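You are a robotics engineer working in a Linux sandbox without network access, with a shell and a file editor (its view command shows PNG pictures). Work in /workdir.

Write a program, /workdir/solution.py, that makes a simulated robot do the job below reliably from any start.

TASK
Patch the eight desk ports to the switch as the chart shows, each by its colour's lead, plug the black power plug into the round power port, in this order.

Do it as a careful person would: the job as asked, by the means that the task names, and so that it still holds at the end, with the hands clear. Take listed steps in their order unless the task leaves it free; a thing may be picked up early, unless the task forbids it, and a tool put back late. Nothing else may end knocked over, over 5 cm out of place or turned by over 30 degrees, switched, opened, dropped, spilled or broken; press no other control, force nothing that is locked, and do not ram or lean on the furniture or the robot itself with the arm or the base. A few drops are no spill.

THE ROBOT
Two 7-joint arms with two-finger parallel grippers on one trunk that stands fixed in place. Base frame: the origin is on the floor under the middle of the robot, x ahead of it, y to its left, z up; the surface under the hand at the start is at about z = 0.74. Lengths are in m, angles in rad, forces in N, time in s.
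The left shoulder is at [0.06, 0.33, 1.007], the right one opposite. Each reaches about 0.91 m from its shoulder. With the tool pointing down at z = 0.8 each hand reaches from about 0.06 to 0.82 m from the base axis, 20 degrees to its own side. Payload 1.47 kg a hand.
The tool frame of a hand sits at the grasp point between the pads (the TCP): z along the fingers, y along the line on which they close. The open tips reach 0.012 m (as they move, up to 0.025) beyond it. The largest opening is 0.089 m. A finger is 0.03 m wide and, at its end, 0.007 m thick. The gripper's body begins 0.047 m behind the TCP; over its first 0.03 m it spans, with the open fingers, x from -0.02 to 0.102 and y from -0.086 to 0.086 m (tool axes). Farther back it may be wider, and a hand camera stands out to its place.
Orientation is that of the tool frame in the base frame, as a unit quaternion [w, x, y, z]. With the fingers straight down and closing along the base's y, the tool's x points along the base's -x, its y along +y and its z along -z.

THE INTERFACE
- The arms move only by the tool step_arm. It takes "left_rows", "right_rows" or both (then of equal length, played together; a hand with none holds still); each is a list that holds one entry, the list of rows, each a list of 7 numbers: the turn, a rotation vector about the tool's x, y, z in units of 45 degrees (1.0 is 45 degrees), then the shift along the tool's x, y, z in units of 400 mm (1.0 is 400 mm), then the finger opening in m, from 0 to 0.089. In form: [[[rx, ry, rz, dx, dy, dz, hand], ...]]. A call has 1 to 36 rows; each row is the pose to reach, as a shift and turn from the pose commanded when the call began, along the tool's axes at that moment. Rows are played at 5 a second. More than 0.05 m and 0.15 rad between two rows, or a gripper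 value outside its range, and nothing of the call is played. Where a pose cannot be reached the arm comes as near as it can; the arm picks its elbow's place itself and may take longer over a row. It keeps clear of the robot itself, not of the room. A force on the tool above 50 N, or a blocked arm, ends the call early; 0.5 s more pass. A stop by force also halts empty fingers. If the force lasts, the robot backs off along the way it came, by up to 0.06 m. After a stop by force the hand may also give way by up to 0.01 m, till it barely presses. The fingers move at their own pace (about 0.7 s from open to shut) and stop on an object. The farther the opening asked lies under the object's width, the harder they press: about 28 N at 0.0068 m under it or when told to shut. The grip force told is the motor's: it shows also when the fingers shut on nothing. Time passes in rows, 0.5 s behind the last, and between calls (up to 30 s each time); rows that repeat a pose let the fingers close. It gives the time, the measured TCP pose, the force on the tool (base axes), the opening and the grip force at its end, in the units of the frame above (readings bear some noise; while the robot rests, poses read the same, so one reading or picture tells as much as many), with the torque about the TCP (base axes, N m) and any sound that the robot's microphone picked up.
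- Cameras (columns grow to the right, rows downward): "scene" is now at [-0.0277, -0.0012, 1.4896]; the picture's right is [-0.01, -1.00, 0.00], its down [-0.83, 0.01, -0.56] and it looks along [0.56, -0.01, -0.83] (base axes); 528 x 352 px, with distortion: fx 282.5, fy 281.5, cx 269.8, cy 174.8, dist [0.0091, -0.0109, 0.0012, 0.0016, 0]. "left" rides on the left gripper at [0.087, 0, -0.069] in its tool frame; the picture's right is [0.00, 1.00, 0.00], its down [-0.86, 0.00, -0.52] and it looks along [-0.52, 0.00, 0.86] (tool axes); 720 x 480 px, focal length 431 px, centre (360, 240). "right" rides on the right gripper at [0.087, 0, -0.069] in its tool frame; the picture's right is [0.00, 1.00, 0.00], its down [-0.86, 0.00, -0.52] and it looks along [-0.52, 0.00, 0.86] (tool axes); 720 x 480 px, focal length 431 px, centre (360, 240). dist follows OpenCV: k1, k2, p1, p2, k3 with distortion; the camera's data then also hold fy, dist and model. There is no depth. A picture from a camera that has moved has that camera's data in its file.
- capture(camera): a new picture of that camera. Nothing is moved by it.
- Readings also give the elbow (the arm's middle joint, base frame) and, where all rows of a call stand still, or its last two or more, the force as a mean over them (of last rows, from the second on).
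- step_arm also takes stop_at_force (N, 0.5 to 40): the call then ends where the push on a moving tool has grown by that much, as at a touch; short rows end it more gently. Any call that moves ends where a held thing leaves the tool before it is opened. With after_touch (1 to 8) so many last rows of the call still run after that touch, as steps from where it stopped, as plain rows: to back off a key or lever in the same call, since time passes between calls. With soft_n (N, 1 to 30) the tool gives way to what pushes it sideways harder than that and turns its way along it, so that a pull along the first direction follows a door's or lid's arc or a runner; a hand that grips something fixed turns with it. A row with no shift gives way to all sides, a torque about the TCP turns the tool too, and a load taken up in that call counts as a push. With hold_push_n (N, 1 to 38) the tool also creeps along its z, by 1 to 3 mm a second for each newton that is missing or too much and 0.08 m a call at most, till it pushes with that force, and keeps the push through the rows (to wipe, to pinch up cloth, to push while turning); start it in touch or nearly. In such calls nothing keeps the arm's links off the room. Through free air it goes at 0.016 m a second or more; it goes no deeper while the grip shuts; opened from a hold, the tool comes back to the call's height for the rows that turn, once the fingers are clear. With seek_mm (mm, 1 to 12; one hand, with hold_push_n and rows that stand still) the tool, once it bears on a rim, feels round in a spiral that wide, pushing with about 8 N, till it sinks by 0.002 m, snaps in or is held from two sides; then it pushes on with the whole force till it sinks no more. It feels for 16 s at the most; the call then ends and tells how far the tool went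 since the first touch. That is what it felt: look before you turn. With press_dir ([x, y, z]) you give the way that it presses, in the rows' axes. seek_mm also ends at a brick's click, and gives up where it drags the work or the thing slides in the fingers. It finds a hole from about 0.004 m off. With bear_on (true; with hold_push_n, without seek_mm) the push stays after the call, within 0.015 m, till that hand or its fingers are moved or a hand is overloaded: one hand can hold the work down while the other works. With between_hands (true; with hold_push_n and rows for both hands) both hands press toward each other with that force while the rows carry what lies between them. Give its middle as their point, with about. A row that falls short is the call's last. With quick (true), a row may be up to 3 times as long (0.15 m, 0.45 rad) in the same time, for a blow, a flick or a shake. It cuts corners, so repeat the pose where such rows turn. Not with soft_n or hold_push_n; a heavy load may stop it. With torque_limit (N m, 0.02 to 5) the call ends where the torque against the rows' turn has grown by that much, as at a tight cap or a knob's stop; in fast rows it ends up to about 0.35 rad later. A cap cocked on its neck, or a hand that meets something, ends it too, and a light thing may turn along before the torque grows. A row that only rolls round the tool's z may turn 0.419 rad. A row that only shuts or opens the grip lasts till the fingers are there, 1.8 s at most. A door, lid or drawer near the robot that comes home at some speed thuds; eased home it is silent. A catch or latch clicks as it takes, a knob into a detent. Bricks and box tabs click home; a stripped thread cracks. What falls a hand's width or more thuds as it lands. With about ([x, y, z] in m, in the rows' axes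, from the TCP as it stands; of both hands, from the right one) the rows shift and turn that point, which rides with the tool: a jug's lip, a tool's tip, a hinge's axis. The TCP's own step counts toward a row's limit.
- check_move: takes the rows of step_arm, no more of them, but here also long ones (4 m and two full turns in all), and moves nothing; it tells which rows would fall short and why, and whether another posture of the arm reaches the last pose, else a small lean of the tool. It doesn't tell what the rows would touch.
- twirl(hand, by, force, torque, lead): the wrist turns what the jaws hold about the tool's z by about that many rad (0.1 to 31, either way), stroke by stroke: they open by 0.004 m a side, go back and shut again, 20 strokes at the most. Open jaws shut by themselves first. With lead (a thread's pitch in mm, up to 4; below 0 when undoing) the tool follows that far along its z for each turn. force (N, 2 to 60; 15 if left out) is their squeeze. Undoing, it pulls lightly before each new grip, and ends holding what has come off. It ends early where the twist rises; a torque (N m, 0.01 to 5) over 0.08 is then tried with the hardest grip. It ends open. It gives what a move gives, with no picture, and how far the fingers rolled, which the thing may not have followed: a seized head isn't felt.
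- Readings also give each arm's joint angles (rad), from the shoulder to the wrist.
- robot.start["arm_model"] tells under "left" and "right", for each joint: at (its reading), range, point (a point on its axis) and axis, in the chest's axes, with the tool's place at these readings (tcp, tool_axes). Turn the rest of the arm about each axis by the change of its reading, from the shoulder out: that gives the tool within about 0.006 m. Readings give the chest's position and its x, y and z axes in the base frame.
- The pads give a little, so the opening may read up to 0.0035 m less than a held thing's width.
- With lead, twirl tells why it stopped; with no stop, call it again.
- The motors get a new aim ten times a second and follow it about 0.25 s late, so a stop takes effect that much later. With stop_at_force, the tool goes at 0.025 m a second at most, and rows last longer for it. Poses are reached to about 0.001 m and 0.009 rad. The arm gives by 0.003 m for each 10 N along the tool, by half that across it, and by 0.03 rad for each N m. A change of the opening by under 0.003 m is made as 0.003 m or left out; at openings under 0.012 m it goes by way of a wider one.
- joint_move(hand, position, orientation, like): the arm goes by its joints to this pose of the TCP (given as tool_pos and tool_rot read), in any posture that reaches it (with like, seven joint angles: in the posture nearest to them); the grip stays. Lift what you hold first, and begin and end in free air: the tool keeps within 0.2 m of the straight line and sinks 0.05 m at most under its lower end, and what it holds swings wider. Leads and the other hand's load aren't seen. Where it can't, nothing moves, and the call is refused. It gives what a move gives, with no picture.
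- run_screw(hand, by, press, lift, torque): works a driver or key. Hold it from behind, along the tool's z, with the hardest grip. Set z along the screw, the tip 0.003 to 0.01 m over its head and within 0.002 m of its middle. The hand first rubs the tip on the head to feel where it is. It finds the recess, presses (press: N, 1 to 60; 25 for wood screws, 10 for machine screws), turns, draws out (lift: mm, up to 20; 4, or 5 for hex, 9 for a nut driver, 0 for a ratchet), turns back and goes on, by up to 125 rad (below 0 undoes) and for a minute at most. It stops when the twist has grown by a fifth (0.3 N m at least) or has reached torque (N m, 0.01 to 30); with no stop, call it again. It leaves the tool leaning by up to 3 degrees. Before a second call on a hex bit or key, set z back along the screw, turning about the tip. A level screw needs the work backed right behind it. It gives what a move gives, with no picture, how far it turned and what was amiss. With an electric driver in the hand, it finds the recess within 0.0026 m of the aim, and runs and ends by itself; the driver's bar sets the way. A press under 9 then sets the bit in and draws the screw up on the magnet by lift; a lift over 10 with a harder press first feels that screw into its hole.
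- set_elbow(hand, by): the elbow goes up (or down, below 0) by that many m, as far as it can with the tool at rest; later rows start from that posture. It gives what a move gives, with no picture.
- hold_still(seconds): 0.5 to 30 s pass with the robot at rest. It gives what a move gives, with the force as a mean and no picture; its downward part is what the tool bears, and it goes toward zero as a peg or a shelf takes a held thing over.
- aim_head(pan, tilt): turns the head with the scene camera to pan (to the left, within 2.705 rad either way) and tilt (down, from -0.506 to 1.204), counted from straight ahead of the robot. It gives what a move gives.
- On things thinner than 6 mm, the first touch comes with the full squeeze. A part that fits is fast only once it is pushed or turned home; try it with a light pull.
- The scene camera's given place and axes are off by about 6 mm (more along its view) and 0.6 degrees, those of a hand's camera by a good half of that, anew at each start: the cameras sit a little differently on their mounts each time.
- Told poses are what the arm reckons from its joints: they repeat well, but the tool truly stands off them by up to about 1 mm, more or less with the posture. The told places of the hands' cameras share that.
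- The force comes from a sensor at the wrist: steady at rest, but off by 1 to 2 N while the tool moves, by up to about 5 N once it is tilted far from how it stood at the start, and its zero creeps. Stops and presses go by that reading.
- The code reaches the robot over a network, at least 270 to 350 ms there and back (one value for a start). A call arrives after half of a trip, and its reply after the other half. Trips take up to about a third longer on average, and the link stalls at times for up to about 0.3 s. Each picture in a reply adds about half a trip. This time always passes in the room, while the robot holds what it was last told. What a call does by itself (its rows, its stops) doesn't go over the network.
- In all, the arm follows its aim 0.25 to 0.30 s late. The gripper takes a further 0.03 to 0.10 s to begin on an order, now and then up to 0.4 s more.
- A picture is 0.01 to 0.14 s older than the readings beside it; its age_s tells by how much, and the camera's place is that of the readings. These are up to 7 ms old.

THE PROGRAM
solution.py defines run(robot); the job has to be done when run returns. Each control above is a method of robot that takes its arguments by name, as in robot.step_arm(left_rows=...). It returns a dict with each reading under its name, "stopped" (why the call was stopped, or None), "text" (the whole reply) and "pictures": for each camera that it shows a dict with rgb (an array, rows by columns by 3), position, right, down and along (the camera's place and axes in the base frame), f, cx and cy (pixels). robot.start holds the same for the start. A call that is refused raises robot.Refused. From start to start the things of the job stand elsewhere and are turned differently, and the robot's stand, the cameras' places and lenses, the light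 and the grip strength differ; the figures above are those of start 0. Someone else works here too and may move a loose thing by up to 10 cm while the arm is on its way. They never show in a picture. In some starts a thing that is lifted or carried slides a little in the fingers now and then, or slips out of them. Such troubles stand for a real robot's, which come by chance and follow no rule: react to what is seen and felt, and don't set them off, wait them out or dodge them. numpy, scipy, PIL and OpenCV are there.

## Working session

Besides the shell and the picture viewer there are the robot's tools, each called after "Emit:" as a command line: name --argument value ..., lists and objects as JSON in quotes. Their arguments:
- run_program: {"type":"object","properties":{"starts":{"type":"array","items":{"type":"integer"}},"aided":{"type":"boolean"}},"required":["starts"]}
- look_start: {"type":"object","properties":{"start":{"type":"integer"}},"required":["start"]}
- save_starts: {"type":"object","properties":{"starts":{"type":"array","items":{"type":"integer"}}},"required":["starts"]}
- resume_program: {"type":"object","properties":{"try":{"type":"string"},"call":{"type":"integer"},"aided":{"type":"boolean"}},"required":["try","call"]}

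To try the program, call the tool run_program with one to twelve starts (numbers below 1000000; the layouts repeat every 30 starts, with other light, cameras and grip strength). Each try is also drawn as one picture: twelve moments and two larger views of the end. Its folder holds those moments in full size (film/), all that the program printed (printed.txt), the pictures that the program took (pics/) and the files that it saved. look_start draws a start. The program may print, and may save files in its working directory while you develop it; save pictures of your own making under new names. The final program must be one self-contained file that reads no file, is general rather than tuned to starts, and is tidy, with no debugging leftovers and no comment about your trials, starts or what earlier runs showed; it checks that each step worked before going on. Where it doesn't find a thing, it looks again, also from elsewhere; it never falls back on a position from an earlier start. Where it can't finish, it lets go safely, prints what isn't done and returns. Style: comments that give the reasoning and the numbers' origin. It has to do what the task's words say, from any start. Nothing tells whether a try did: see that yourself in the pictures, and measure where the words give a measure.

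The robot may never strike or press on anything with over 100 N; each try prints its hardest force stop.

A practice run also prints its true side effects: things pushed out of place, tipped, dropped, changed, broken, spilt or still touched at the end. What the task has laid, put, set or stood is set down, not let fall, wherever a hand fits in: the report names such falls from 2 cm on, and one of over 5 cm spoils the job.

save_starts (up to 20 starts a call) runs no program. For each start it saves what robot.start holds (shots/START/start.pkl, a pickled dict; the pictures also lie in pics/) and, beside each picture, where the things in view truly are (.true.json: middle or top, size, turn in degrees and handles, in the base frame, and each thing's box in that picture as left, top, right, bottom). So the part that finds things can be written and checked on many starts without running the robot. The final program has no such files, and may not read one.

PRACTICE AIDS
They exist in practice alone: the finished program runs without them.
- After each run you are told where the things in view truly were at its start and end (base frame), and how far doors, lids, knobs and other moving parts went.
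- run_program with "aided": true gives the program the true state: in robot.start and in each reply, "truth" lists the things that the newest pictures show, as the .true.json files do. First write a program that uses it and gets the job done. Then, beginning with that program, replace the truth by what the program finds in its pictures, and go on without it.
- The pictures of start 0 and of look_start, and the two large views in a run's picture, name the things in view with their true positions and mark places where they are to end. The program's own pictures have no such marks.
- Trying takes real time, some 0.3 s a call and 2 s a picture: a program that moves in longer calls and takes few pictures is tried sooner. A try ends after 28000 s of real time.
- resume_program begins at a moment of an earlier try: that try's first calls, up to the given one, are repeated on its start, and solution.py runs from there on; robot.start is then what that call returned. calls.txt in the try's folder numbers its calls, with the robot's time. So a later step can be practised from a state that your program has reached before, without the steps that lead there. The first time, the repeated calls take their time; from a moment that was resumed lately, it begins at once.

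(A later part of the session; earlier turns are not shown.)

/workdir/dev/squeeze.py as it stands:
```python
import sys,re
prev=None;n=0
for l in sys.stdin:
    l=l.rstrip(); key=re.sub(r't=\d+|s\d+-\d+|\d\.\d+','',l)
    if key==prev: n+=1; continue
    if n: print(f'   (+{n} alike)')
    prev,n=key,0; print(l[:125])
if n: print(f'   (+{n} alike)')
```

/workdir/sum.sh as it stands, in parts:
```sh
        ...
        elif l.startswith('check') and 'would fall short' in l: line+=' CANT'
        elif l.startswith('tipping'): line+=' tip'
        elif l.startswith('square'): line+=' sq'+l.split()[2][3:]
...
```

Emit:
run_program --starts '[58,59,101,103,104,105,108,109,111,113,116,117]'

```text
start 58: the program ran to its end; ended at 1272 s after 509 calls; force stops 0; side effects: none; picture: runs/021_start58/film.png
truly, at the start (base frame, m): red patch lead middle [0.647, 0.406, 0.743]; red plug middle [0.774, 0.381, 0.746], turned -109.0 degrees; red plug middle [0.752, 0.353, 0.746], turned -104.0 degrees; yellow patch lead middle [0.438, 0.186, 0.742]; yellow plug middle [0.55, 0.239, 0.746], turned -72.0 degrees; yellow plug middle [0.56, 0.207, 0.746], turned -72.0 degrees; green patch lead middle [0.558, 0.438, 0.744]; green plug middle [0.675, 0.48, 0.746], turned -80.0 degrees; green plug middle [0.684, 0.434, 0.746], turned -83.0 degrees; blue patch lead middle [0.529, 0.393, 0.743]; blue plug middle [0.649, 0.366, 0.746], turned -106.0 degrees; blue plug middle [0.639, 0.336, 0.746], turned -108.0 degrees; orange patch lead middle [0.486, -0.181, 0.743]; orange plug middle [0.598, -0.233, 0.746], turned -127.0 degrees; orange plug middle [0.578, -0.259, 0.746], turned -127.0 degrees; purple patch lead middle [0.421, -0.396, 0.741]
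truly, at the end (base frame, m): red patch lead middle [0.551, 0.189, 0.773]; red plug middle [0.695, 0.17, 0.825], turned -90.0 degrees; red plug middle [0.59, 0.11, 0.772], turned -91.0 degrees; yellow patch lead middle [0.576, 0.1, 0.774]; yellow plug middle [0.695, 0.14, 0.825], turned -89.0 degrees; yellow plug middle [0.59, 0.17, 0.772], turned -91.0 degrees; green patch lead middle [0.582, 0.112, 0.782]; green plug middle [0.695, 0.11, 0.825], turned -89.0 degrees; green plug middle [0.59, 0.08, 0.772], turned -88.0 degrees; blue patch lead middle [0.59, 0.107, 0.817]; blue plug middle [0.695, 0.08, 0.825], turned -91.0 degrees; blue plug middle [0.589, 0.14, 0.772], turned -89.0 degrees; orange patch lead middle [0.548, 0.064, 0.772]; orange plug middle [0.695, 0.051, 0.825], turned -92.0 degrees; orange plug middle [0.59, -0.01, 0.772], turned -90.0 degrees; purple patch lead middle [0.555, -0.018, 0.776]
All eight leads and the power plug are in.

start 59: the program ran to its end; ended at 2899 s after 1201 calls; force stops 5, the hardest at 74 N; side effects: none; picture: runs/021_start59/film.png
truly, at the start (base frame, m): red patch lead middle [0.617, 0.368, 0.743]; red plug middle [0.728, 0.401, 0.746], turned -66.0 degrees; red plug middle [0.742, 0.371, 0.746], turned -66.0 degrees; yellow patch lead middle [0.451, 0.332, 0.742]; yellow plug middle [0.573, 0.313, 0.746], turned -106.0 degrees; yellow plug middle [0.564, 0.281, 0.746], turned -106.0 degrees; green patch lead middle [0.535, 0.583, 0.743]; green plug middle [0.651, 0.539, 0.746], turned -118.0 degrees; green plug middle [0.635, 0.51, 0.746], turned -118.0 degrees; blue patch lead middle [0.54, 0.409, 0.743]; blue plug middle [0.663, 0.416, 0.746], turned -94.0 degrees; blue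 plug middle [0.661, 0.383, 0.746], turned -94.0 degrees; orange patch lead middle [0.482, -0.216, 0.744]; orange plug middle [0.596, -0.163, 0.746], turned -72.0 degrees; orange plug middle [0.6, -0.194, 0.746], turned -69.0 degrees; purple patch lead middle [0.427, -0.389, 0.742]
truly, at the end (base frame, m): red patch lead middle [0.557, 0.251, 0.772]; red plug middle [0.695, 0.22, 0.825], turned -90.0 degrees; red plug middle [0.59, 0.161, 0.772], turned -92.0 degrees; yellow patch lead middle [0.576, 0.146, 0.776]; yellow plug middle [0.695, 0.19, 0.825], turned -89.0 degrees; yellow plug middle [0.59, 0.22, 0.772], turned -89.0 degrees; green patch lead middle [0.553, 0.197, 0.779]; green plug middle [0.695, 0.16, 0.825], turned -90.0 degrees; green plug middle [0.59, 0.13, 0.772], turned -91.0 degrees; blue patch lead middle [0.548, 0.124, 0.772]; blue plug middle [0.59, 0.19, 0.772], turned -90.0 degrees; blue plug middle [0.695, 0.13, 0.825], turned -89.0 degrees; orange patch lead middle [0.454, -0.044, 0.736]; orange plug middle [0.382, -0.042, 0.596], turned 14.0 degrees; orange plug middle [0.587, 0.039, 0.773], turned 93.0 degrees; purple patch lead middle [0.544, 0.048, 0.779]
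Not plugged in: the orange lead, the power plug

start 101: the program ran to its end; ended at 1069 s after 433 calls; force stops 0; side effects: none; picture: runs/021_start101/film.png
truly, at the start (base frame, m): red patch lead middle [0.529, 0.389, 0.744]; red plug middle [0.645, 0.428, 0.746], turned -82.0 degrees; red plug middle [0.653, 0.398, 0.746], turned -76.0 degrees; yellow patch lead middle [0.448, 0.236, 0.742]; yellow plug middle [0.567, 0.268, 0.746], turned -83.0 degrees; yellow plug middle [0.571, 0.235, 0.746], turned -83.0 degrees; green patch lead middle [0.472, 0.415, 0.744]; green plug middle [0.571, 0.49, 0.746], turned -56.0 degrees; green plug middle [0.58, 0.47, 0.746], turned -60.0 degrees; blue patch lead middle [0.617, 0.369, 0.743]; blue plug middle [0.734, 0.329, 0.746], turned -118.0 degrees; blue plug middle [0.718, 0.299, 0.746], turned -116.0 degrees; orange patch lead middle [0.481, -0.17, 0.743]; orange plug middle [0.586, -0.234, 0.746], turned -133.0 degrees; orange plug middle [0.564, -0.26, 0.746], turned -123.0 degrees; purple patch lead middle [0.509, -0.4, 0.744]
truly, at the end (base frame, m): red patch lead middle [0.558, 0.144, 0.776]; red plug middle [0.695, 0.17, 0.825], turned -89.0 degrees; red plug middle [0.59, 0.11, 0.772], turned -89.0 degrees; yellow patch lead middle [0.57, 0.096, 0.779]; yellow plug middle [0.695, 0.14, 0.825], turned -89.0 degrees; yellow plug middle [0.59, 0.17, 0.772], turned -91.0 degrees; green patch lead middle [0.561, 0.122, 0.773]; green plug middle [0.695, 0.11, 0.825], turned -90.0 degrees; green plug middle [0.59, 0.08, 0.772], turned -90.0 degrees; blue patch lead middle [0.564, 0.135, 0.788]; blue plug middle [0.589, 0.14, 0.772], turned -90.0 degrees; blue plug middle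 [0.695, 0.08, 0.825], turned -90.0 degrees; orange patch lead middle [0.576, 0.072, 0.767]; orange plug middle [0.695, 0.05, 0.825], turned -88.0 degrees; orange plug middle [0.59, -0.009, 0.772], turned -91.0 degrees; purple patch lead middle [0.541, -0.006, 0.792]
All eight leads and the power plug are in.

start 103: the program ran to its end; ended at 1850 s after 751 calls; force stops 0; side effects: none; picture: runs/021_start103/film.png
truly, at the start (base frame, m): red patch lead middle [0.458, 0.344, 0.743]; red plug middle [0.576, 0.381, 0.746], turned -79.0 degrees; red plug middle [0.581, 0.348, 0.746], turned -82.0 degrees; yellow patch lead middle [0.295, 0.199, 0.742]; yellow plug middle [0.408, 0.15, 0.746], turned -121.0 degrees; yellow plug middle [0.391, 0.122, 0.746], turned -121.0 degrees; green patch lead middle [0.408, 0.432, 0.743]; green plug middle [0.531, 0.447, 0.746], turned -91.0 degrees; green plug middle [0.53, 0.414, 0.746], turned -91.0 degrees; blue patch lead middle [0.349, 0.305, 0.744]; blue plug middle [0.468, 0.342, 0.746], turned -76.0 degrees; blue plug middle [0.468, 0.318, 0.746], turned -79.0 degrees; orange patch lead middle [0.315, -0.212, 0.743]; orange plug middle [0.438, -0.219, 0.746], turned -100.0 degrees; orange plug middle [0.432, -0.251, 0.746], turned -101.0 degrees; purple patch lead middle [0.343, -0.325, 0.745]
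truly, at the end (base frame, m): red patch lead middle [0.4, 0.188, 0.772]; red plug middle [0.545, 0.17, 0.825], turned -91.0 degrees; red plug middle [0.44, 0.11, 0.772], turned -91.0 degrees; yellow patch lead middle [0.428, 0.099, 0.774]; yellow plug middle [0.545, 0.14, 0.825], turned -90.0 degrees; yellow plug middle [0.439, 0.17, 0.772], turned -89.0 degrees; green patch lead middle [0.416, 0.152, 0.79]; green plug middle [0.44, 0.08, 0.772], turned -91.0 degrees; green plug middle [0.545, 0.11, 0.825], turned -90.0 degrees; blue patch lead middle [0.398, 0.073, 0.769]; blue plug middle [0.44, 0.141, 0.772], turned -91.0 degrees; blue plug middle [0.545, 0.08, 0.825], turned -89.0 degrees; orange patch lead middle [0.408, 0.023, 0.776]; orange plug middle [0.544, 0.051, 0.825], turned -91.0 degrees; orange plug middle [0.44, -0.01, 0.772], turned 90.0 degrees; purple patch lead middle [0.413, 0.004, 0.78]
All eight leads and the power plug are in.

start 104: the program ran to its end; ended at 1343 s after 515 calls; force stops 0; side effects: none; picture: runs/021_start104/film.png
truly, at the start (base frame, m): red patch lead middle [0.462, 0.57, 0.744]; red plug middle [0.575, 0.527, 0.746], turned -115.0 degrees; red plug middle [0.561, 0.497, 0.746], turned -115.0 degrees; yellow patch lead middle [0.306, 0.244, 0.743]; yellow plug middle [0.412, 0.305, 0.746], turned -68.0 degrees; yellow plug middle [0.425, 0.275, 0.746], turned -68.0 degrees; green patch lead middle [0.32, 0.574, 0.743]; green plug middle [0.441, 0.601, 0.746], turned -85.0 degrees; green plug middle [0.444, 0.568, 0.746], turned -85.0 degrees; blue patch lead middle [0.456, 0.484, 0.743]; blue plug middle [0.564, 0.424, 0.746], turned -127.0 degrees; blue plug middle [0.544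, 0.398, 0.746], turned -127.0 degrees; orange patch lead middle [0.42, -0.161, 0.743]; orange plug middle [0.535, -0.119, 0.746], turned -78.0 degrees; orange plug middle [0.543, -0.151, 0.746], turned -78.0 degrees; purple patch lead middle [0.321, -0.395, 0.743]
truly, at the end (base frame, m): red patch lead middle [0.401, 0.293, 0.772]; red plug middle [0.545, 0.27, 0.825], turned -90.0 degrees; red plug middle [0.44, 0.21, 0.772], turned -91.0 degrees; yellow patch lead middle [0.435, 0.195, 0.775]; yellow plug middle [0.545, 0.24, 0.825], turned -90.0 degrees; yellow plug middle [0.44, 0.27, 0.772], turned -90.0 degrees; green patch lead middle [0.403, 0.248, 0.779]; green plug middle [0.545, 0.21, 0.825], turned -90.0 degrees; green plug middle [0.439, 0.181, 0.772], turned -92.0 degrees; blue patch lead middle [0.401, 0.163, 0.771]; blue plug middle [0.44, 0.24, 0.772], turned -90.0 degrees; blue plug middle [0.545, 0.18, 0.825], turned -89.0 degrees; orange patch lead middle [0.403, 0.147, 0.768]; orange plug middle [0.545, 0.15, 0.825], turned -91.0 degrees; orange plug middle [0.44, 0.09, 0.772], turned -90.0 degrees; purple patch lead middle [0.4, 0.087, 0.78]
All eight leads and the power plug are in.

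start 105: the program ran to its end; ended at 1168 s after 460 calls; force stops 0; side effects: none; picture: runs/021_start105/film.png
truly, at the start (base frame, m): red patch lead middle [0.452, 0.625, 0.743]; red plug middle [0.567, 0.579, 0.746], turned -120.0 degrees; red plug middle [0.55, 0.551, 0.746], turned -120.0 degrees; yellow patch lead middle [0.46, 0.381, 0.743]; yellow plug middle [0.57, 0.437, 0.746], turned -71.0 degrees; yellow plug middle [0.581, 0.406, 0.746], turned -71.0 degrees; green patch lead middle [0.529, 0.54, 0.747]; green plug middle [0.629, 0.602, 0.746], turned -59.0 degrees; green plug middle [0.646, 0.574, 0.746], turned -59.0 degrees; blue patch lead middle [0.61, 0.534, 0.743]; blue plug middle [0.732, 0.523, 0.746], turned -103.0 degrees; blue plug middle [0.725, 0.491, 0.746], turned -103.0 degrees; orange patch lead middle [0.424, -0.065, 0.743]; orange plug middle [0.546, -0.05, 0.746], turned -90.0 degrees; orange plug middle [0.546, -0.083, 0.746], turned -91.0 degrees; purple patch lead middle [0.415, -0.217, 0.744]
truly, at the end (base frame, m): red patch lead middle [0.505, 0.296, 0.776]; red plug middle [0.645, 0.32, 0.825], turned -90.0 degrees; red plug middle [0.54, 0.26, 0.772], turned -89.0 degrees; yellow patch lead middle [0.522, 0.248, 0.778]; yellow plug middle [0.645, 0.29, 0.825], turned -89.0 degrees; yellow plug middle [0.54, 0.32, 0.772], turned -90.0 degrees; green patch lead middle [0.5, 0.281, 0.774]; green plug middle [0.644, 0.261, 0.825], turned -91.0 degrees; green plug middle [0.54, 0.231, 0.772], turned -91.0 degrees; blue patch lead middle [0.494, 0.277, 0.786]; blue plug middle [0.539, 0.29, 0.772], turned -90.0 degrees; blue plug middle [0.645, 0.23, 0.825], turned -90.0 degrees;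 orange patch lead middle [0.508, 0.214, 0.768]; orange plug middle [0.645, 0.201, 0.825], turned -92.0 degrees; orange plug middle [0.54, 0.14, 0.772], turned -90.0 degrees; purple patch lead middle [0.504, 0.132, 0.779]
All eight leads and the power plug are in.

start 108: the program ran to its end; ended at 1128 s after 444 calls; force stops 0; side effects: none; picture: runs/021_start108/film.png
truly, at the start (base frame, m): red patch lead middle [0.315, 0.415, 0.743]; red plug middle [0.438, 0.43, 0.746], turned -91.0 degrees; red plug middle [0.436, 0.396, 0.746], turned -85.0 degrees; yellow patch lead middle [0.317, 0.273, 0.743]; yellow plug middle [0.432, 0.229, 0.746], turned -119.0 degrees; yellow plug middle [0.416, 0.2, 0.746], turned -119.0 degrees; green patch lead middle [0.447, 0.464, 0.743]; green plug middle [0.568, 0.442, 0.746], turned -105.0 degrees; green plug middle [0.559, 0.41, 0.746], turned -105.0 degrees; blue patch lead middle [0.376, 0.374, 0.743]; blue plug middle [0.499, 0.358, 0.746], turned -108.0 degrees; blue plug middle [0.488, 0.328, 0.746], turned -105.0 degrees; orange patch lead middle [0.42, -0.245, 0.743]; orange plug middle [0.542, -0.23, 0.746], turned -91.0 degrees; orange plug middle [0.542, -0.263, 0.746], turned -91.0 degrees; purple patch lead middle [0.442, -0.427, 0.743]
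truly, at the end (base frame, m): red patch lead middle [0.422, 0.091, 0.778]; red plug middle [0.545, 0.169, 0.825], turned -88.0 degrees; red plug middle [0.44, 0.11, 0.772], turned -89.0 degrees; yellow patch lead middle [0.435, 0.094, 0.77]; yellow plug middle [0.545, 0.14, 0.825], turned -90.0 degrees; yellow plug middle [0.44, 0.17, 0.772], turned -90.0 degrees; green patch lead middle [0.406, 0.149, 0.775]; green plug middle [0.544, 0.11, 0.825], turned -90.0 degrees; green plug middle [0.44, 0.081, 0.772], turned -92.0 degrees; blue patch lead middle [0.405, 0.097, 0.775]; blue plug middle [0.439, 0.14, 0.772], turned -90.0 degrees; blue plug middle [0.545, 0.08, 0.825], turned -90.0 degrees; orange patch lead middle [0.403, 0.059, 0.769]; orange plug middle [0.545, 0.05, 0.825], turned -91.0 degrees; orange plug middle [0.44, -0.01, 0.772], turned -89.0 degrees; purple patch lead middle [0.404, -0.018, 0.779]
All eight leads and the power plug are in.

start 109: the program ran to its end; ended at 2455 s after 1029 calls; force stops 0; side effects: none; picture: runs/021_start109/film.png
truly, at the start (base frame, m): red patch lead middle [0.623, 0.401, 0.743]; red plug middle [0.713, 0.387, 0.746], turned -64.0 degrees; red plug middle [0.727, 0.357, 0.746], turned -64.0 degrees; yellow patch lead middle [0.493, 0.354, 0.744]; yellow plug middle [0.61, 0.334, 0.746], turned -108.0 degrees; yellow plug middle [0.608, 0.3, 0.746], turned -108.0 degrees; green patch lead middle [0.581, 0.532, 0.743]; green plug middle [0.703, 0.516, 0.746], turned -105.0 degrees; green plug middle [0.695, 0.484, 0.746], turned -105.0 degrees; blue patch lead middle [0.419, 0.42, 0.744]; blue plug middle [0.544, 0.424, 0.746], turned -93.0 degrees; blue plug middle [0.536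, 0.396, 0.746], turned -88.0 degrees; orange patch lead middle [0.414, -0.137, 0.743]; orange plug middle [0.532, -0.173, 0.746], turned -115.0 degrees; orange plug middle [0.518, -0.203, 0.746], turned -115.0 degrees; purple patch lead middle [0.44, -0.437, 0.743]
truly, at the end (base frame, m): red patch lead middle [0.544, 0.258, 0.771]; red plug middle [0.644, 0.221, 0.825], turned -92.0 degrees; red plug middle [0.54, 0.161, 0.772], turned -92.0 degrees; yellow patch lead middle [0.542, 0.24, 0.778]; yellow plug middle [0.645, 0.19, 0.825], turned 90.0 degrees; yellow plug middle [0.539, 0.221, 0.772], turned 89.0 degrees; green patch lead middle [0.514, 0.2, 0.769]; green plug middle [0.644, 0.16, 0.825], turned -89.0 degrees; green plug middle [0.54, 0.13, 0.772], turned -91.0 degrees; blue patch lead middle [0.534, 0.217, 0.778]; blue plug middle [0.539, 0.19, 0.772], turned -88.0 degrees; blue plug middle [0.644, 0.131, 0.825], turned -92.0 degrees; orange patch lead middle [0.507, 0.114, 0.768]; orange plug middle [0.645, 0.1, 0.825], turned -91.0 degrees; orange plug middle [0.54, 0.04, 0.772], turned -90.0 degrees; purple patch lead middle [0.502, 0.034, 0.779]
All eight leads and the power plug are in.

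start 111: the program ran to its end; ended at 1171 s after 457 calls; force stops 0; side effects: none; picture: runs/021_start111/film.png
truly, at the start (base frame, m): red patch lead middle [0.584, 0.337, 0.745]; red plug middle [0.688, 0.398, 0.746], turned -66.0 degrees; red plug middle [0.702, 0.368, 0.746], turned -66.0 degrees; yellow patch lead middle [0.417, 0.256, 0.743]; yellow plug middle [0.54, 0.256, 0.746], turned -98.0 degrees; yellow plug middle [0.536, 0.223, 0.746], turned -98.0 degrees; green patch lead middle [0.545, 0.441, 0.743]; green plug middle [0.662, 0.494, 0.746], turned -70.0 degrees; green plug middle [0.662, 0.459, 0.746], turned -68.0 degrees; blue patch lead middle [0.433, 0.365, 0.743]; blue plug middle [0.551, 0.333, 0.746], turned -107.0 degrees; blue plug middle [0.543, 0.31, 0.746], turned -116.0 degrees; orange patch lead middle [0.444, -0.221, 0.743]; orange plug middle [0.567, -0.227, 0.746], turned -101.0 degrees; orange plug middle [0.561, -0.26, 0.746], turned -101.0 degrees; purple patch lead middle [0.437, -0.4, 0.743]
truly, at the end (base frame, m): red patch lead middle [0.497, 0.187, 0.772]; red plug middle [0.644, 0.17, 0.825], turned -90.0 degrees; red plug middle [0.54, 0.11, 0.772], turned -91.0 degrees; yellow patch lead middle [0.526, 0.097, 0.777]; yellow plug middle [0.645, 0.14, 0.825], turned -90.0 degrees; yellow plug middle [0.54, 0.17, 0.772], turned -89.0 degrees; green patch lead middle [0.503, 0.146, 0.777]; green plug middle [0.645, 0.11, 0.825], turned -90.0 degrees; green plug middle [0.54, 0.08, 0.772], turned -91.0 degrees; blue patch lead middle [0.503, 0.069, 0.774]; blue plug middle [0.539, 0.14, 0.772], turned -90.0 degrees; blue plug middle [0.645, 0.08, 0.825], turned -89.0 degrees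; orange patch lead middle [0.504, 0.061, 0.767]; orange plug middle [0.645, 0.051, 0.825], turned -91.0 degrees; orange plug middle [0.54, -0.01, 0.772], turned -89.0 degrees; purple patch lead middle [0.503, -0.017, 0.778]
All eight leads and the power plug are in.

start 113: the program ran to its end; ended at 1085 s after 437 calls; force stops 0; side effects: none; picture: runs/021_start113/film.png
truly, at the start (base frame, m): red patch lead middle [0.572, 0.411, 0.743]; red plug middle [0.677, 0.477, 0.746], turned -65.0 degrees; red plug middle [0.69, 0.447, 0.746], turned -65.0 degrees; yellow patch lead middle [0.513, 0.301, 0.744]; yellow plug middle [0.63, 0.337, 0.746], turned -82.0 degrees; yellow plug middle [0.637, 0.305, 0.746], turned -80.0 degrees; green patch lead middle [0.558, 0.539, 0.743]; green plug middle [0.68, 0.561, 0.746], turned -87.0 degrees; green plug middle [0.681, 0.528, 0.746], turned -87.0 degrees; blue patch lead middle [0.621, 0.336, 0.743]; blue plug middle [0.737, 0.378, 0.746], turned -78.0 degrees; blue plug middle [0.744, 0.345, 0.746], turned -78.0 degrees; orange patch lead middle [0.515, -0.191, 0.743]; orange plug middle [0.636, -0.167, 0.746], turned -86.0 degrees; orange plug middle [0.638, -0.2, 0.746], turned -86.0 degrees; purple patch lead middle [0.57, -0.326, 0.744]
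truly, at the end (base frame, m): red patch lead middle [0.55, 0.238, 0.772]; red plug middle [0.694, 0.22, 0.825], turned -90.0 degrees; red plug middle [0.59, 0.16, 0.772], turned -91.0 degrees; yellow patch lead middle [0.576, 0.151, 0.773]; yellow plug middle [0.695, 0.191, 0.825], turned -91.0 degrees; yellow plug middle [0.59, 0.22, 0.772], turned -90.0 degrees; green patch lead middle [0.55, 0.195, 0.778]; green plug middle [0.694, 0.16, 0.825], turned -90.0 degrees; green plug middle [0.59, 0.13, 0.772], turned -90.0 degrees; blue patch lead middle [0.556, 0.132, 0.771]; blue plug middle [0.59, 0.19, 0.772], turned -90.0 degrees; blue plug middle [0.695, 0.13, 0.825], turned -89.0 degrees; orange patch lead middle [0.555, 0.12, 0.767]; orange plug middle [0.695, 0.101, 0.825], turned -91.0 degrees; orange plug middle [0.59, 0.04, 0.772], turned -90.0 degrees; purple patch lead middle [0.545, 0.037, 0.787]
All eight leads and the power plug are in.

start 116: the program ran to its end; ended at 1566 s after 615 calls; force stops 0; side effects: none; picture: runs/021_start116/film.png
truly, at the start (base frame, m): red patch lead middle [0.322, 0.408, 0.743]; red plug middle [0.443, 0.383, 0.746], turned -110.0 degrees; red plug middle [0.432, 0.352, 0.746], turned -110.0 degrees; yellow patch lead middle [0.472, 0.225, 0.743]; yellow plug middle [0.597, 0.217, 0.746], turned -110.0 degrees; yellow plug middle [0.585, 0.186, 0.746], turned -110.0 degrees; green patch lead middle [0.475, 0.366, 0.746]; green plug middle [0.595, 0.343, 0.746], turned -108.0 degrees; green plug middle [0.585, 0.312, 0.746], turned -108.0 degrees; blue patch lead middle [0.294, 0.314, 0.743]; blue plug middle [0.417, 0.297, 0.746], turned -106.0 degrees; blue plug middle [0.408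, 0.265, 0.746], turned -106.0 degrees; orange patch lead middle [0.332, -0.27, 0.743]; orange plug middle [0.455, -0.278, 0.746], turned -101.0 degrees; orange plug middle [0.448, -0.31, 0.746], turned -101.0 degrees; purple patch lead middle [0.396, -0.445, 0.743]
truly, at the end (base frame, m): red patch lead middle [0.35, 0.137, 0.774]; red plug middle [0.495, 0.12, 0.825], turned -90.0 degrees; red plug middle [0.39, 0.06, 0.772], turned -90.0 degrees; yellow patch lead middle [0.371, 0.041, 0.78]; yellow plug middle [0.495, 0.09, 0.825], turned -88.0 degrees; yellow plug middle [0.39, 0.12, 0.772], turned -89.0 degrees; green patch lead middle [0.359, 0.075, 0.776]; green plug middle [0.495, 0.06, 0.825], turned -90.0 degrees; green plug middle [0.39, 0.03, 0.772], turned -91.0 degrees; blue patch lead middle [0.352, 0.021, 0.768]; blue plug middle [0.39, 0.09, 0.772], turned -91.0 degrees; blue plug middle [0.494, 0.03, 0.825], turned -88.0 degrees; orange patch lead middle [0.353, 0.011, 0.771]; orange plug middle [0.494, 0.001, 0.825], turned -91.0 degrees; orange plug middle [0.39, -0.06, 0.772], turned -89.0 degrees; purple patch lead middle [0.354, -0.068, 0.779]
All eight leads and the power plug are in.

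start 117: the program ran to its end; ended at 1254 s after 477 calls; force stops 0; side effects: none; picture: runs/021_start117/film.png
truly, at the start (base frame, m): red patch lead middle [0.389, 0.343, 0.743]; red plug middle [0.506, 0.383, 0.746], turned -79.0 degrees; red plug middle [0.512, 0.35, 0.746], turned -79.0 degrees; yellow patch lead middle [0.568, 0.179, 0.745]; yellow plug middle [0.675, 0.191, 0.746], turned -63.0 degrees; yellow plug middle [0.69, 0.162, 0.746], turned -63.0 degrees; green patch lead middle [0.479, 0.422, 0.743]; green plug middle [0.574, 0.399, 0.746], turned -68.0 degrees; green plug middle [0.586, 0.368, 0.746], turned -68.0 degrees; blue patch lead middle [0.523, 0.3, 0.743]; blue plug middle [0.645, 0.273, 0.746], turned -126.0 degrees; blue plug middle [0.626, 0.247, 0.746], turned -126.0 degrees; orange patch lead middle [0.478, -0.328, 0.747]; orange plug middle [0.589, -0.278, 0.746], turned -77.0 degrees; orange plug middle [0.597, -0.31, 0.746], turned -77.0 degrees; purple patch lead middle [0.362, -0.413, 0.743]
truly, at the end (base frame, m): red patch lead middle [0.45, 0.139, 0.772]; red plug middle [0.595, 0.12, 0.825], turned -91.0 degrees; red plug middle [0.49, 0.061, 0.772], turned -91.0 degrees; yellow patch lead middle [0.483, 0.057, 0.777]; yellow plug middle [0.595, 0.09, 0.825], turned -89.0 degrees; yellow plug middle [0.49, 0.12, 0.772], turned -89.0 degrees; green patch lead middle [0.493, 0.13, 0.794]; green plug middle [0.593, 0.06, 0.825], turned -90.0 degrees; green plug middle [0.489, 0.031, 0.772], turned -92.0 degrees; blue patch lead middle [0.45, 0.012, 0.771]; blue plug middle [0.49, 0.091, 0.772], turned -91.0 degrees; blue plug middle [0.595, 0.03, 0.825], turned -90.0 degrees; orange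 patch lead middle [0.459, -0.01, 0.779]; orange plug middle [0.595, 0.001, 0.825], turned -92.0 degrees; orange plug middle [0.49, -0.06, 0.772], turned -89.0 degrees; purple patch lead middle [0.451, -0.065, 0.78]
All eight leads and the power plug are in.
```

```bash
cd /workdir && sed -i "s/        elif l.startswith('tipping'): line+=' tip'/        elif l.startswith('tipping'): line+=' tip'\n        elif l.startswith('square'): line+=' sq'+l.split()[2][3:]\n        elif l.startswith('shake'): line+=' sh'+l.split()[1]\n        elif l.startswith('regrip'): line+=' REGRIP'\n        elif l.startswith('caught'): line+=' wig'/" sum.sh && ./sum.sh 021_start59 021_start109 021_start103 | python3 dev/squeeze.py
```

```text
##### 021_start59
  ok: wh0 wh1
yellow 0 t=184 | l 0.33 direct0 p-0.3 short short wig p-0.6 short wig s25-30
  ok: ye0 ye1 re0
red 1 t=437 | l 4.80 cable stop NOT TAKEN s43-44
red 1 t=462 | l 4.26 cable s45-46
  ok: re1 bl0 bl1 pi0 pi1
orange 0 t=773 | l 3.73 cable stop short stop short stop short s67-68
orange 0 t=821 | r 2.58 cable s69-70
orange 0 t=867 | r 3.25 outer s71-72
orange 0 t=907 | l 0.19 direct1 p-7.3 short short short wig stop s73-76
orange 0 t=988 | l 0.03 direct1 ODD0.0175 sq129 p-11. p-11.7 p-11.7 p-11.4 p-11. short short s77-80
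orange 0 t=1079 short | l 0.09 direct1 ODD0.0119 sq129 p-9.5 p-10.7 p-10.5 p-9.9 p-9.4 stop s81-84
orange 0 t=1176 short | l 0.03 direct1 stop short stop short stop short s85-86
orange 0 t=1231 | l 0.05 direct1 ODD0.0119 sq119 sh2 stop short stop short stop short stop short s87-88
  ok: gr0 gr1 pu0 pu1
check 0 t=1525 s106-107
orange 0 t=1544 | l 0.05 direct1 NOT TAKEN s108-109
orange 0 t=1558 | r 0.17 direct0 p-4. short short SNAP short s110-113
orange 1 t=1618 | l 1.05 direct1 NOT TAKEN s114-118
orange 1 t=1644 | r 5.14 cable NOT TAKEN s119-123
orange 1 t=1682 | l 5.11 cable stop short stop short stop short s124-128
orange 1 t=1736 | r 4.23 cable s129-133
orange 1 t=1787 | l 3.66 cable stop NOT TAKEN s134-139
   (+1 alike)
orange 1 t=1874 | l 4.30 cable stop short stop short stop short stop short stop short stop short stop short short s145-149
orange 1 t=1947 stop short stop short short short short short | l 4.64 cable NOT TAKEN s150-154
check 0 t=2004 s155-156
orange 1 t=2024 | l 4.45 cable stop short stop short stop short stop short s157-161
orange 1 t=2098 | l 3.72 cable stop short stop short stop short s162-166
   (+1 alike)
orange 1 t=2214 | r 4.17 cable stop short stop short stop short s172-176
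   (+1 alike)
orange 1 t=2314 | r 4.43 cable s182-186
   (+1 alike)
orange 1 t=2399 | r 4.41 cable stop s192-196
check 0 t=2451 s197-198
orange 1 t=2471 | l 3.45 cable stop short stop short stop short s199-203
   (+1 alike)
orange 1 t=2583 | r 4.42 cable s209-213
orange 1 t=2632 | l 3.81 cable stop short stop short stop short s214-218
   (+1 alike)
orange 1 t=2745 | r 4.10 cable stop NOT TAKEN s225-229
orange 1 t=2785 | r 4.50 cable s230-234
orange 1 t=2826 | r 3.83 cable stop short stop short stop short stop short s235-239
check 0 t=2880 s240-241
##### 021_start109
white 0 t=85 | r 2.68 cable s17-18
  ok: wh0 wh1 or0 or1 bl0 bl1
yellow 0 t=439 | l 4.82 outer NOT TAKEN s43-44
yellow 0 t=457 | l 4.48 cable NOT TAKEN s45-46
yellow 0 t=491 NO GRIP s47-47
yellow 0 t=498 | l 4.20 cable s48-52
   (+1 alike)
yellow 0 t=568 | l 0.05 direct0 p-5.7 short short short short short wig p-0.1 short short wig stop s55-60
yellow 0 t=663 | l 0.03 direct0 ODD0.0164 sq137 p0. short short short wig p0. short short wig stop s61-66
yellow 0 t=770 | l 0.03 direct0 p-2. short short wig p0.1 short short wig stop s67-72
  ok: pi0 pi1 re0 re1 gr0 gr1 pu0 pu1
check 0 t=1322 s106-107
yellow 0 t=1340 | l 0.36 direct0 p-11.2 p-10.3 p-10.1 p-7.6 p-8.7 p-6.8 short short short short wig stop s108-113
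yellow 0 t=1446 | l 0.34 direct0 NOT TAKEN s114-115
   (+1 alike)
yellow 0 t=1480 | l 2.33 cable s118-119
yellow 0 t=1510 | l 0.34 direct0 NOT TAKEN s120-121
yellow 0 t=1523 | l 1.73 direct0 ODD0.0168 sq181 sq12 sh2 tip s122-123
yellow 0 t=1595 | l 0.03 direct0 ODD0.0176 sq181 sq137 p-0.9 short short short wig p-0.1 short short wig stop s124-130
yellow 0 t=1714 | l 3.52 outer ODD0.012 sq132 s131-133
check 0 t=1770 s134-135
yellow 0 t=1789 | l 0.34 direct0 ODD0.012 sq128 p-13.2 p-13.6 p-14.9 p-13.8 p-12.3 p-14. p-13.6 p-14. p-14.8 p-12.6 s136-141
yellow 0 t=1907 | l 0.36 direct0 p-11.5 p-10.4 p-9.5 p-9.7 p-10. p-9.9 p-6.9 short short wig stop s142-147
yellow 0 t=2027 | l 0.36 direct0 p-0.5 short short short wig p-0.8 short wig stop s148-153
  ok: ye0
yellow 1 t=2190 | l 0.03 direct1 ODD0.012 sq12 sh2 stop short tip s158-159
  ok: ye1
check 0 t=2309 s165-166
black 0 t=2328 | r 1.49 s167-168
  ok: bl0
end 0 t=2435 s173-174
##### 021_start103
yellow 0 t=85 | r 1.48 outer s17-18
  ok: ye0 ye1 wh0
white 1 t=297 | r 4.26 cable s31-32
  ok: wh1
blue 0 t=388 | l 2.94 cable stop s37-38
  ok: bl0 bl1
orange 0 t=514 | r 2.95 cable s47-48
  ok: or0
orange 1 t=605 | r 0.03 direct0 p-9.2 p-7.8 p-8. p-9. p-7.6 p-9.4 p-7.7 p-7.9 p-8.8 p-8.4 stop s53-58
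orange 1 t=716 | r 0.03 direct0 ODD0.0121 sq136 p-9.7 p-9.3 p-8.3 p-7.6 p-8.6 p-8. p-7.8 p-8.4 p-7.8 p-8.2 stop s59-64
orange 1 t=834 | r 0.03 direct0 ODD0.0121 stop sq121 sq121 sh3 tip s65-66
orange 1 t=930 | r 0.03 direct0 ODD0.0121 sq141 p-6.1 short short short short short wig p-0.1 short short short short wig sto
orange 1 t=1051 | r 0.03 direct0 p-4. short short short short short wig REGRIP SNAP s74-79
  ok: re0 re1
green 0 t=1240 | l 0.39 direct0 stop stop short stop s89-92
  ok: gr0 gr1
purple 0 t=1431 | r 2.74 cable stop s101-102
  ok: pu0 pu1
pink 0 t=1572 | r 2.72 cable s111-112
  ok: pi0 pi1
check 0 t=1705 s121-122
black 0 t=1724 | r 1.47 s123-124
  ok: bl0
end 0 t=1832 s129-130
```

```bash
cd /workdir && ./sum.sh 021_start58 021_start101 021_start104 021_start105 021_start108 021_start111 021_start113 021_start116 021_start117 | python3 dev/squeeze.py | grep -v '^  ok' | grep -v '^check' | cut -c1-90
```

```text
##### 021_start58
green 0 t=504 | l 0.39 direct0 stop p-6.2 SNAP s50-54
blue 0 t=632 | l 2.37 cable stop s59-60
blue 0 t=663 | l 5.10 cable outer s61-62
blue 0 t=692 | l 0.03 direct1 ODD0.012 stop sq131 p-11.2 p-11.4 p-12.6 p-11.3 p-10.9 stop 
purple 0 t=899 | r 0.45 direct0 p-7.7 p-6.9 SNAP s75-78
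red 0 t=1020 | l 0.97 direct0 p-13.7 p-4.6 SNAP s83-86
black 0 t=1156 | r 1.64 direct0 s93-94
end 0 t=1253 s99-100
##### 021_start101
green 0 t=616 | l 2.32 cable s57-58
end 0 t=1048 s89-90
##### 021_start104
yellow 0 t=84 | l 1.22 outer s17-18
yellow 0 t=120 | l 0.33 direct0 NOT TAKEN s19-21
white 0 t=347 | l 0.64 direct0 stop NOT TAKEN s38-39
white 0 t=377 | r 1.93 direct0 NOT TAKEN s40-41
white 0 t=411 | r 3.64 outer s42-44
orange 1 t=636 | r 0.21 direct0 NOT TAKEN s57-58
green 0 t=956 | l 3.55 outer stop NOT TAKEN s79-80
green 0 t=981 | l 2.85 cable s81-82
purple 0 t=1117 | r 0.59 direct0 stop p-6. SNAP s91-95
end 0 t=1324 s107-108
##### 021_start105
green 1 t=558 | l 3.75 cable stop NOT TAKEN s53-55
green 1 t=584 | l 2.74 cable s56-58
blue 0 t=774 | l 2.61 cable s71-72
   (+1 alike)
end 0 t=1148 s97-98
##### 021_start108
yellow 1 t=131 | l 0.33 direct1 short p-3.4 SNAP s21-24
blue 1 t=684 | l 0.03 direct0 p-8.7 p-4.4 SNAP s61-64
green 0 t=742 | l 1.60 s65-66
green 0 t=784 | l 0.39 direct0 p-7.7 p-7.3 SNAP s67-70
end 0 t=1110 s90-91
##### 021_start111
blue 0 t=506 | l 4.82 cable s49-53
green 1 t=827 | l 0.03 direct1 LEFT short LOST s74-76
green 1 t=864 | l 2.25 s77-78
end 0 t=1151 s98-99
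##### 021_start113
pink 0 t=500 | r 2.60 cable s50-51
green 0 t=864 | l 0.36 direct0 stop p-5. SNAP s76-80
end 0 t=1065 s92-93
##### 021_start116
white 0 t=81 | r 2.33 LEFT short LOST s17-18
yellow 0 t=426 | l 3.86 cable s43-44
   (+1 alike)
yellow 1 t=572 | l 0.35 direct1 p-8.3 p-8.1 p-1.9 SNAP s54-57
green 0 t=743 | l 1.63 s66-67
red 0 t=907 | l 3.55 outer stop NOT TAKEN s76-79
   (+1 alike)
red 0 t=976 | r 6.15 outer stop NOT TAKEN s84-87
red 0 t=1025 | l 7.55 outer stop NOT TAKEN s88-91
   (+1 alike)
red 0 t=1095 | l 5.19 cable outer stop s96-97
red 0 t=1138 | r 2.77 cable s98-99
red 0 t=1185 short short | r 0.31 direct0 short p-5.9 SNAP s100-103
black 0 t=1443 | r 1.47 s119-120
end 0 t=1546 s125-126
##### 021_start117
yellow 0 t=185 NO GRIP s25-25
yellow 0 t=189 | l 4.16 cable stop short stop short s26-27
yellow 0 t=245 | l 2.25 ODD0.0154 sq154 sh1 tip s28-29
purple 0 t=977 | r 0.40 direct0 stop short p-6.3 SNAP s79-83
black 0 t=1130 | r 1.44 s91-92
end 0 t=1236 s97-98
```

```bash
cd /workdir && cat tr.sh; ./tr.sh 021_start59 "== yellow 0 184" "== yellow 1" 125 | cut -c1-150 | grep -v "^   plug" | head -70
```

```text
#!/bin/bash
# tr.sh run from to : compact trace
sed -n "/$2/,/$3/p" runs/$1/trace.txt | sed -E 's/ q=\[[^]]*\]//; s/, /,/g; s/np.float64//g; s/^ +//' | cut -c1-${4:-150}
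== yellow 0 184.3
l t=187.5 p=[-0.0809,0.1667,0.2186,0.2869,0.0006,0.004] miss=1.6/0.004 F=[-0.1,-0.3,0.7] w=0.0889  
shot 25
plug [-0.027  0.198  0.   ] -0.29 0.87 (0.0,0.0052)
plug [-0.036  0.166  0.   ] -0.29 0.87 (0.0,0.0025)
grip left [0.553 0.285 0.767 2.844 0.    0.   ] cost 0.33 direct0  
spot [-0.065  0.15  -0.   ] -0.29
l t=194.8 p=[-0.0466,0.1687,0.1274,2.8363,-0.0026,0.0037] miss=0.6/0.008 F=[0.4,-0.2,0.5] w=0.0889  
shot 26
plug [-0.028  0.198  0.   ] -0.29 0.87 (0.0,0.0052)
plug [-0.037  0.166  0.   ] -0.29 0.86 (0.0,0.0025)
l t=197.4 p=[-0.0481,0.1687,0.1274,2.8363,-0.0026,0.0037] miss=0.8/0.008 F=[0.6,-0.1,-0.1] w=0.0227  
l t=201.6 p=[-0.0479,0.169,0.0436,2.8363,-0.0026,0.0037] miss=0.7/0.008 F=[0.4,0.3,0.0] w=0.0227  
l t=203.5 p=[-0.048,0.1687,0.0274,2.8363,-0.0026,0.0037] miss=0.7/0.008 F=[0.5,-0.4,0.5] w=0.0227  
l t=205.0 p=[-0.048,0.1687,0.0276,2.8363,-0.0026,0.0037] miss=0.8/0.008 F=[0.4,0.0,0.7] w=0.0136  

width 0.0136 
check every row is in reach
l t=210.9 p=[-0.0472,0.1642,0.0892,3.1296,-0.002,0.004] miss=1.4/0.008 F=[0.5,0.2,0.2] w=0.0136  
shot 27
l t=216.2 p=[-0.0385,0.1046,0.0545,3.1296,-0.004,0.002] miss=0.8/0.008 F=[-0.1,-0.2,0.2] w=0.0136  
l t=217.3 p=[-0.0384,0.1048,0.0544,3.1376,-0.004,0.004] miss=0.5/0.004 F=[-0.1,-0.6,0.7] w=0.0136  
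shot 28
l t=219.3 p=[-0.0293,0.1051,0.0543,3.1376,-0.002,0.002] miss=0.6/0.002 F=[-0.4,0.0,0.1] w=0.0136  
probe 0 0 [-0.3  0.6 -0.6]
l t=221.0 p=[-0.0269,0.1054,0.0524,3.1356,0.024,-0.0019] miss=10.9/0.027 F=[-19.7,2.0,5.1] w=0.0136  
l t=222.3 p=[-0.0249,0.1054,0.0518,3.1336,0.034,-0.0019] miss=14.4/0.037 F=[-25.9,1.8,5.8] w=0.0136  
l t=223.5 p=[-0.0229,0.1053,0.0514,3.1336,0.044,-0.0018] miss=18.0/0.047 F=[-27.8,1.8,3.0] w=0.0136  
l t=224.8 p=[-0.0143,0.1057,0.0536,3.1376,0.024,0.0] miss=14.3/0.027 F=[-22.6,0.5,1.5] w=0.0136  
l t=226.1 p=[-0.0143,0.1057,0.0536,3.1376,0.024,0.002] miss=19.3/0.027 F=[-35.3,2.5,5.8] w=0.0136  
l t=227.4 p=[-0.0142,0.1057,0.0536,3.1356,0.026,0.0001] miss=23.9/0.029 F=[-40.4,1.9,6.9] w=0.0136  
l t=228.4 p=[-0.0147,0.1056,0.0531,3.1376,-0.006,0.002] miss=1.8/0.003 F=[4.0,-0.5,-3.4] w=0.0136  
l t=229.5 p=[-0.0148,0.1057,0.0531,3.1336,-0.008,0.004] miss=2.9/0.005 F=[5.9,-3.4,-3.5] w=0.0136  
l t=230.6 p=[-0.0148,0.1055,0.0531,3.1416,-0.006,0.0] miss=3.0/0.004 F=[2.4,1.9,-1.5] w=0.0136  
l t=231.7 p=[-0.0148,0.1056,0.0531,3.1396,-0.006,0.002] miss=1.7/0.003 F=[4.0,0.0,-2.4] w=0.0136  
caught [(-3.374190464771217),(1.9104674601761584),(0.017475989991456196)]
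l t=233.7 p=[-0.0388,0.1057,0.0534,3.1376,-0.004,0.004] miss=0.8/0.004 F=[0.3,-0.3,0.3] w=0.0136  
l t=236.4 p=[-0.0465,0.1055,0.0894,3.1376,-0.004,0.004] miss=0.4/0.004 F=[0.1,0.1,-0.7] w=0.0136  
l t=240.6 p=[-0.0473,0.065,0.0895,3.1376,-0.004,0.004] miss=1.1/0.004 F=[0.4,-0.6,0.3] w=0.0136  
shot 29
l t=245.0 p=[-0.039,0.1055,0.054,3.1376,-0.002,0.002] miss=0.8/0.002 F=[0.4,-0.3,0.7] w=0.0136  
l t=246.1 p=[-0.0383,0.1057,0.0543,3.1376,-0.004,0.004] miss=0.5/0.004 F=[1.0,-0.7,0.4] w=0.0136  
shot 30
l t=248.1 p=[-0.0287,0.1045,0.0545,3.1376,-0.004,0.004] miss=0.8/0.004 F=[0.4,-0.2,0.1] w=0.0136  
probe 0 0 [-0.6  0.5 -0.3]
l t=249.8 p=[-0.0167,0.1053,0.054,3.1376,0.002,0.002] miss=0.9/0.005 F=[-1.5,0.3,-0.5] w=0.0136  
l t=251.1 p=[-0.0143,0.1053,0.054,3.1376,0.008,0.0] miss=3.3/0.011 F=[-8.0,0.8,-0.4] w=0.0136  
l t=252.3 p=[-0.0142,0.1052,0.054,3.1396,0.01,0.0] miss=8.2/0.013 F=[-18.1,1.5,3.8] w=0.0136  
l t=253.7 p=[-0.0142,0.1052,0.0541,3.1376,0.014,-0.002] miss=13.4/0.017 F=[-27.7,1.3,4.8] w=0.0136  
l t=254.9 p=[-0.0142,0.1052,0.0541,3.1376,0.018,-0.002] miss=18.6/0.021 F=[-38.7,2.6,8.8] w=0.0136  
l t=256.0 p=[-0.0145,0.1053,0.0538,3.1376,-0.002,-0.0] miss=1.5/0.001 F=[2.1,0.0,-2.5] w=0.0136  
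l t=257.1 p=[-0.0146,0.1054,0.0538,3.1356,-0.006,0.002] miss=2.6/0.003 F=[4.3,-1.8,-2.2] w=0.0136  
l t=258.1 p=[-0.0146,0.1051,0.0538,3.1416,-0.006,-0.004] miss=2.9/0.004 F=[3.4,3.3,-1.0] w=0.0136  
l t=259.2 p=[-0.0146,0.1052,0.0538,3.1376,-0.004,-0.0] miss=1.4/0.001 F=[3.3,0.0,-1.2] w=0.0136  
caught [(-1.7811961313519808),(3.314823095912864),(0.01441769174295136)]
l t=261.3 p=[-0.0385,0.1053,0.0541,3.1376,-0.002,-0.0] miss=0.6/0.001 F=[0.0,-0.1,0.1] w=0.0136  
l t=263.9 p=[-0.0461,0.1047,0.09,3.1376,-0.002,-0.0] miss=1.0/0.001 F=[0.7,-0.1,0.3] w=0.0136  
l t=270.9 p=[-0.0764,0.1521,0.0436,2.8406,-0.0026,0.0037] miss=1.3/0.004 F=[0.4,-0.5,0.2] w=0.0136  
l t=272.6 p=[-0.0754,0.1522,0.0305,2.8406,-0.0003,0.002] miss=3.0/0.004 F=[-1.9,0.0,5.8] w=0.0136  

l t=274.3 p=[-0.0755,0.1523,0.0305,2.8406,-0.0023,0.0017] miss=3.0/0.004 F=[0.0,-0.5,0.6] w=0.0224  
l t=280.5 p=[-0.0758,0.1526,0.1605,2.8406,-0.0043,0.0014] miss=0.5/0.004 F=[0.5,-0.4,-0.1] w=0.0224  
== yellow 0 280.5
l t=286.0 p=[-0.1245,0.1416,0.2202,0.2184,0.0002,0.002] miss=0.3/0.002 F=[0.3,-0.9,-0.3] w=0.0889  
shot 31
plug [-0.078  0.152  0.   ] -0.25 0.88 (0.0,0.0025)
plug [-0.056  0.198  0.   ] -0.06 0.87 (0.0,0.0025)
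grip left [0.511 0.27  0.767 2.884 0.    0.   ] cost 0.33 direct0  
spot [-0.08   0.105 -0.   ] -0.25
l t=293.4 p=[-0.0889,0.154,0.1271,2.8787,0.0054,0.0048] miss=0.8/0.005 F=[0.5,-0.5,0.7] w=0.0889  
```

```bash
cd /workdir && cat sh2.py; python3 sh2.py 3 0.7 59:26 27 28 29 30 32
```

```text
import sys
exec(open('/workdir/dev/lib.py').read())
cols=int(sys.argv[1]); scale=float(sys.argv[2]); ims=[]; run=None
for a in sys.argv[3:]:
    if ':' in a:
        run,a=a.split(':'); run=sorted(glob.glob(f'/workdir/runs/*_start{run}/shot020.pkl'))[-1].split('/')[-2] if '_' not in run else run
    crop=a.endswith('c'); n=int(a.rstrip('c'))
    im=shot(run,n)['bgr'][::-1,::-1].copy()
    im=np.clip(im*min(2.0,150/np.median(im)),0,255).astype(np.uint8)
    if crop: im=cv2.resize(im[100:340,180:540],None,fx=2,fy=2,interpolation=cv2.INTER_CUBIC)
    cv2.putText(im,run.split('start')[1]+':'+str(n),(5,30),0,1,(0,255,255),2); ims.append(im)
mont(ims,cols,'/workdir/v/a.png',scale)
```

View /workdir/v/a.png

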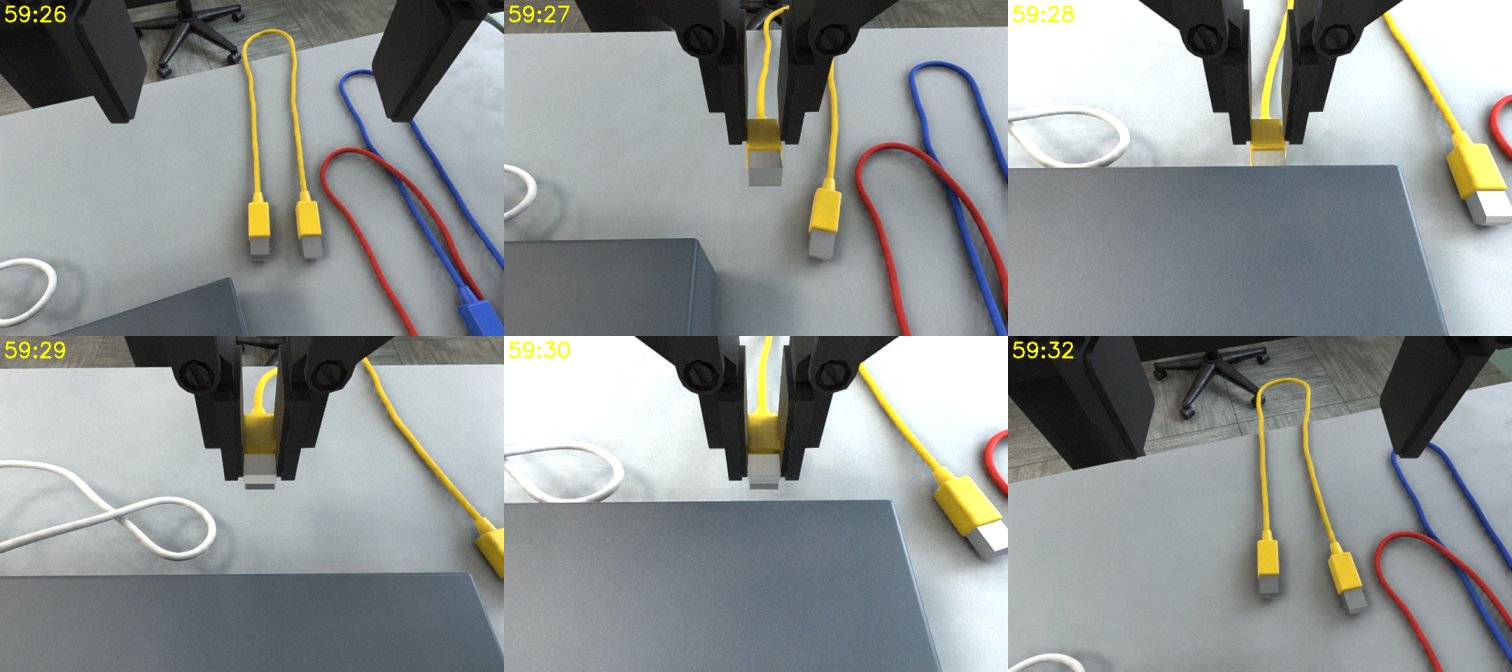

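```bash
cd /workdir && python3 sh2.py 4 0.52 59:74 75 76 78 109:56 57 58 60 103:54 55 56 58
```

```text
(no output)
```

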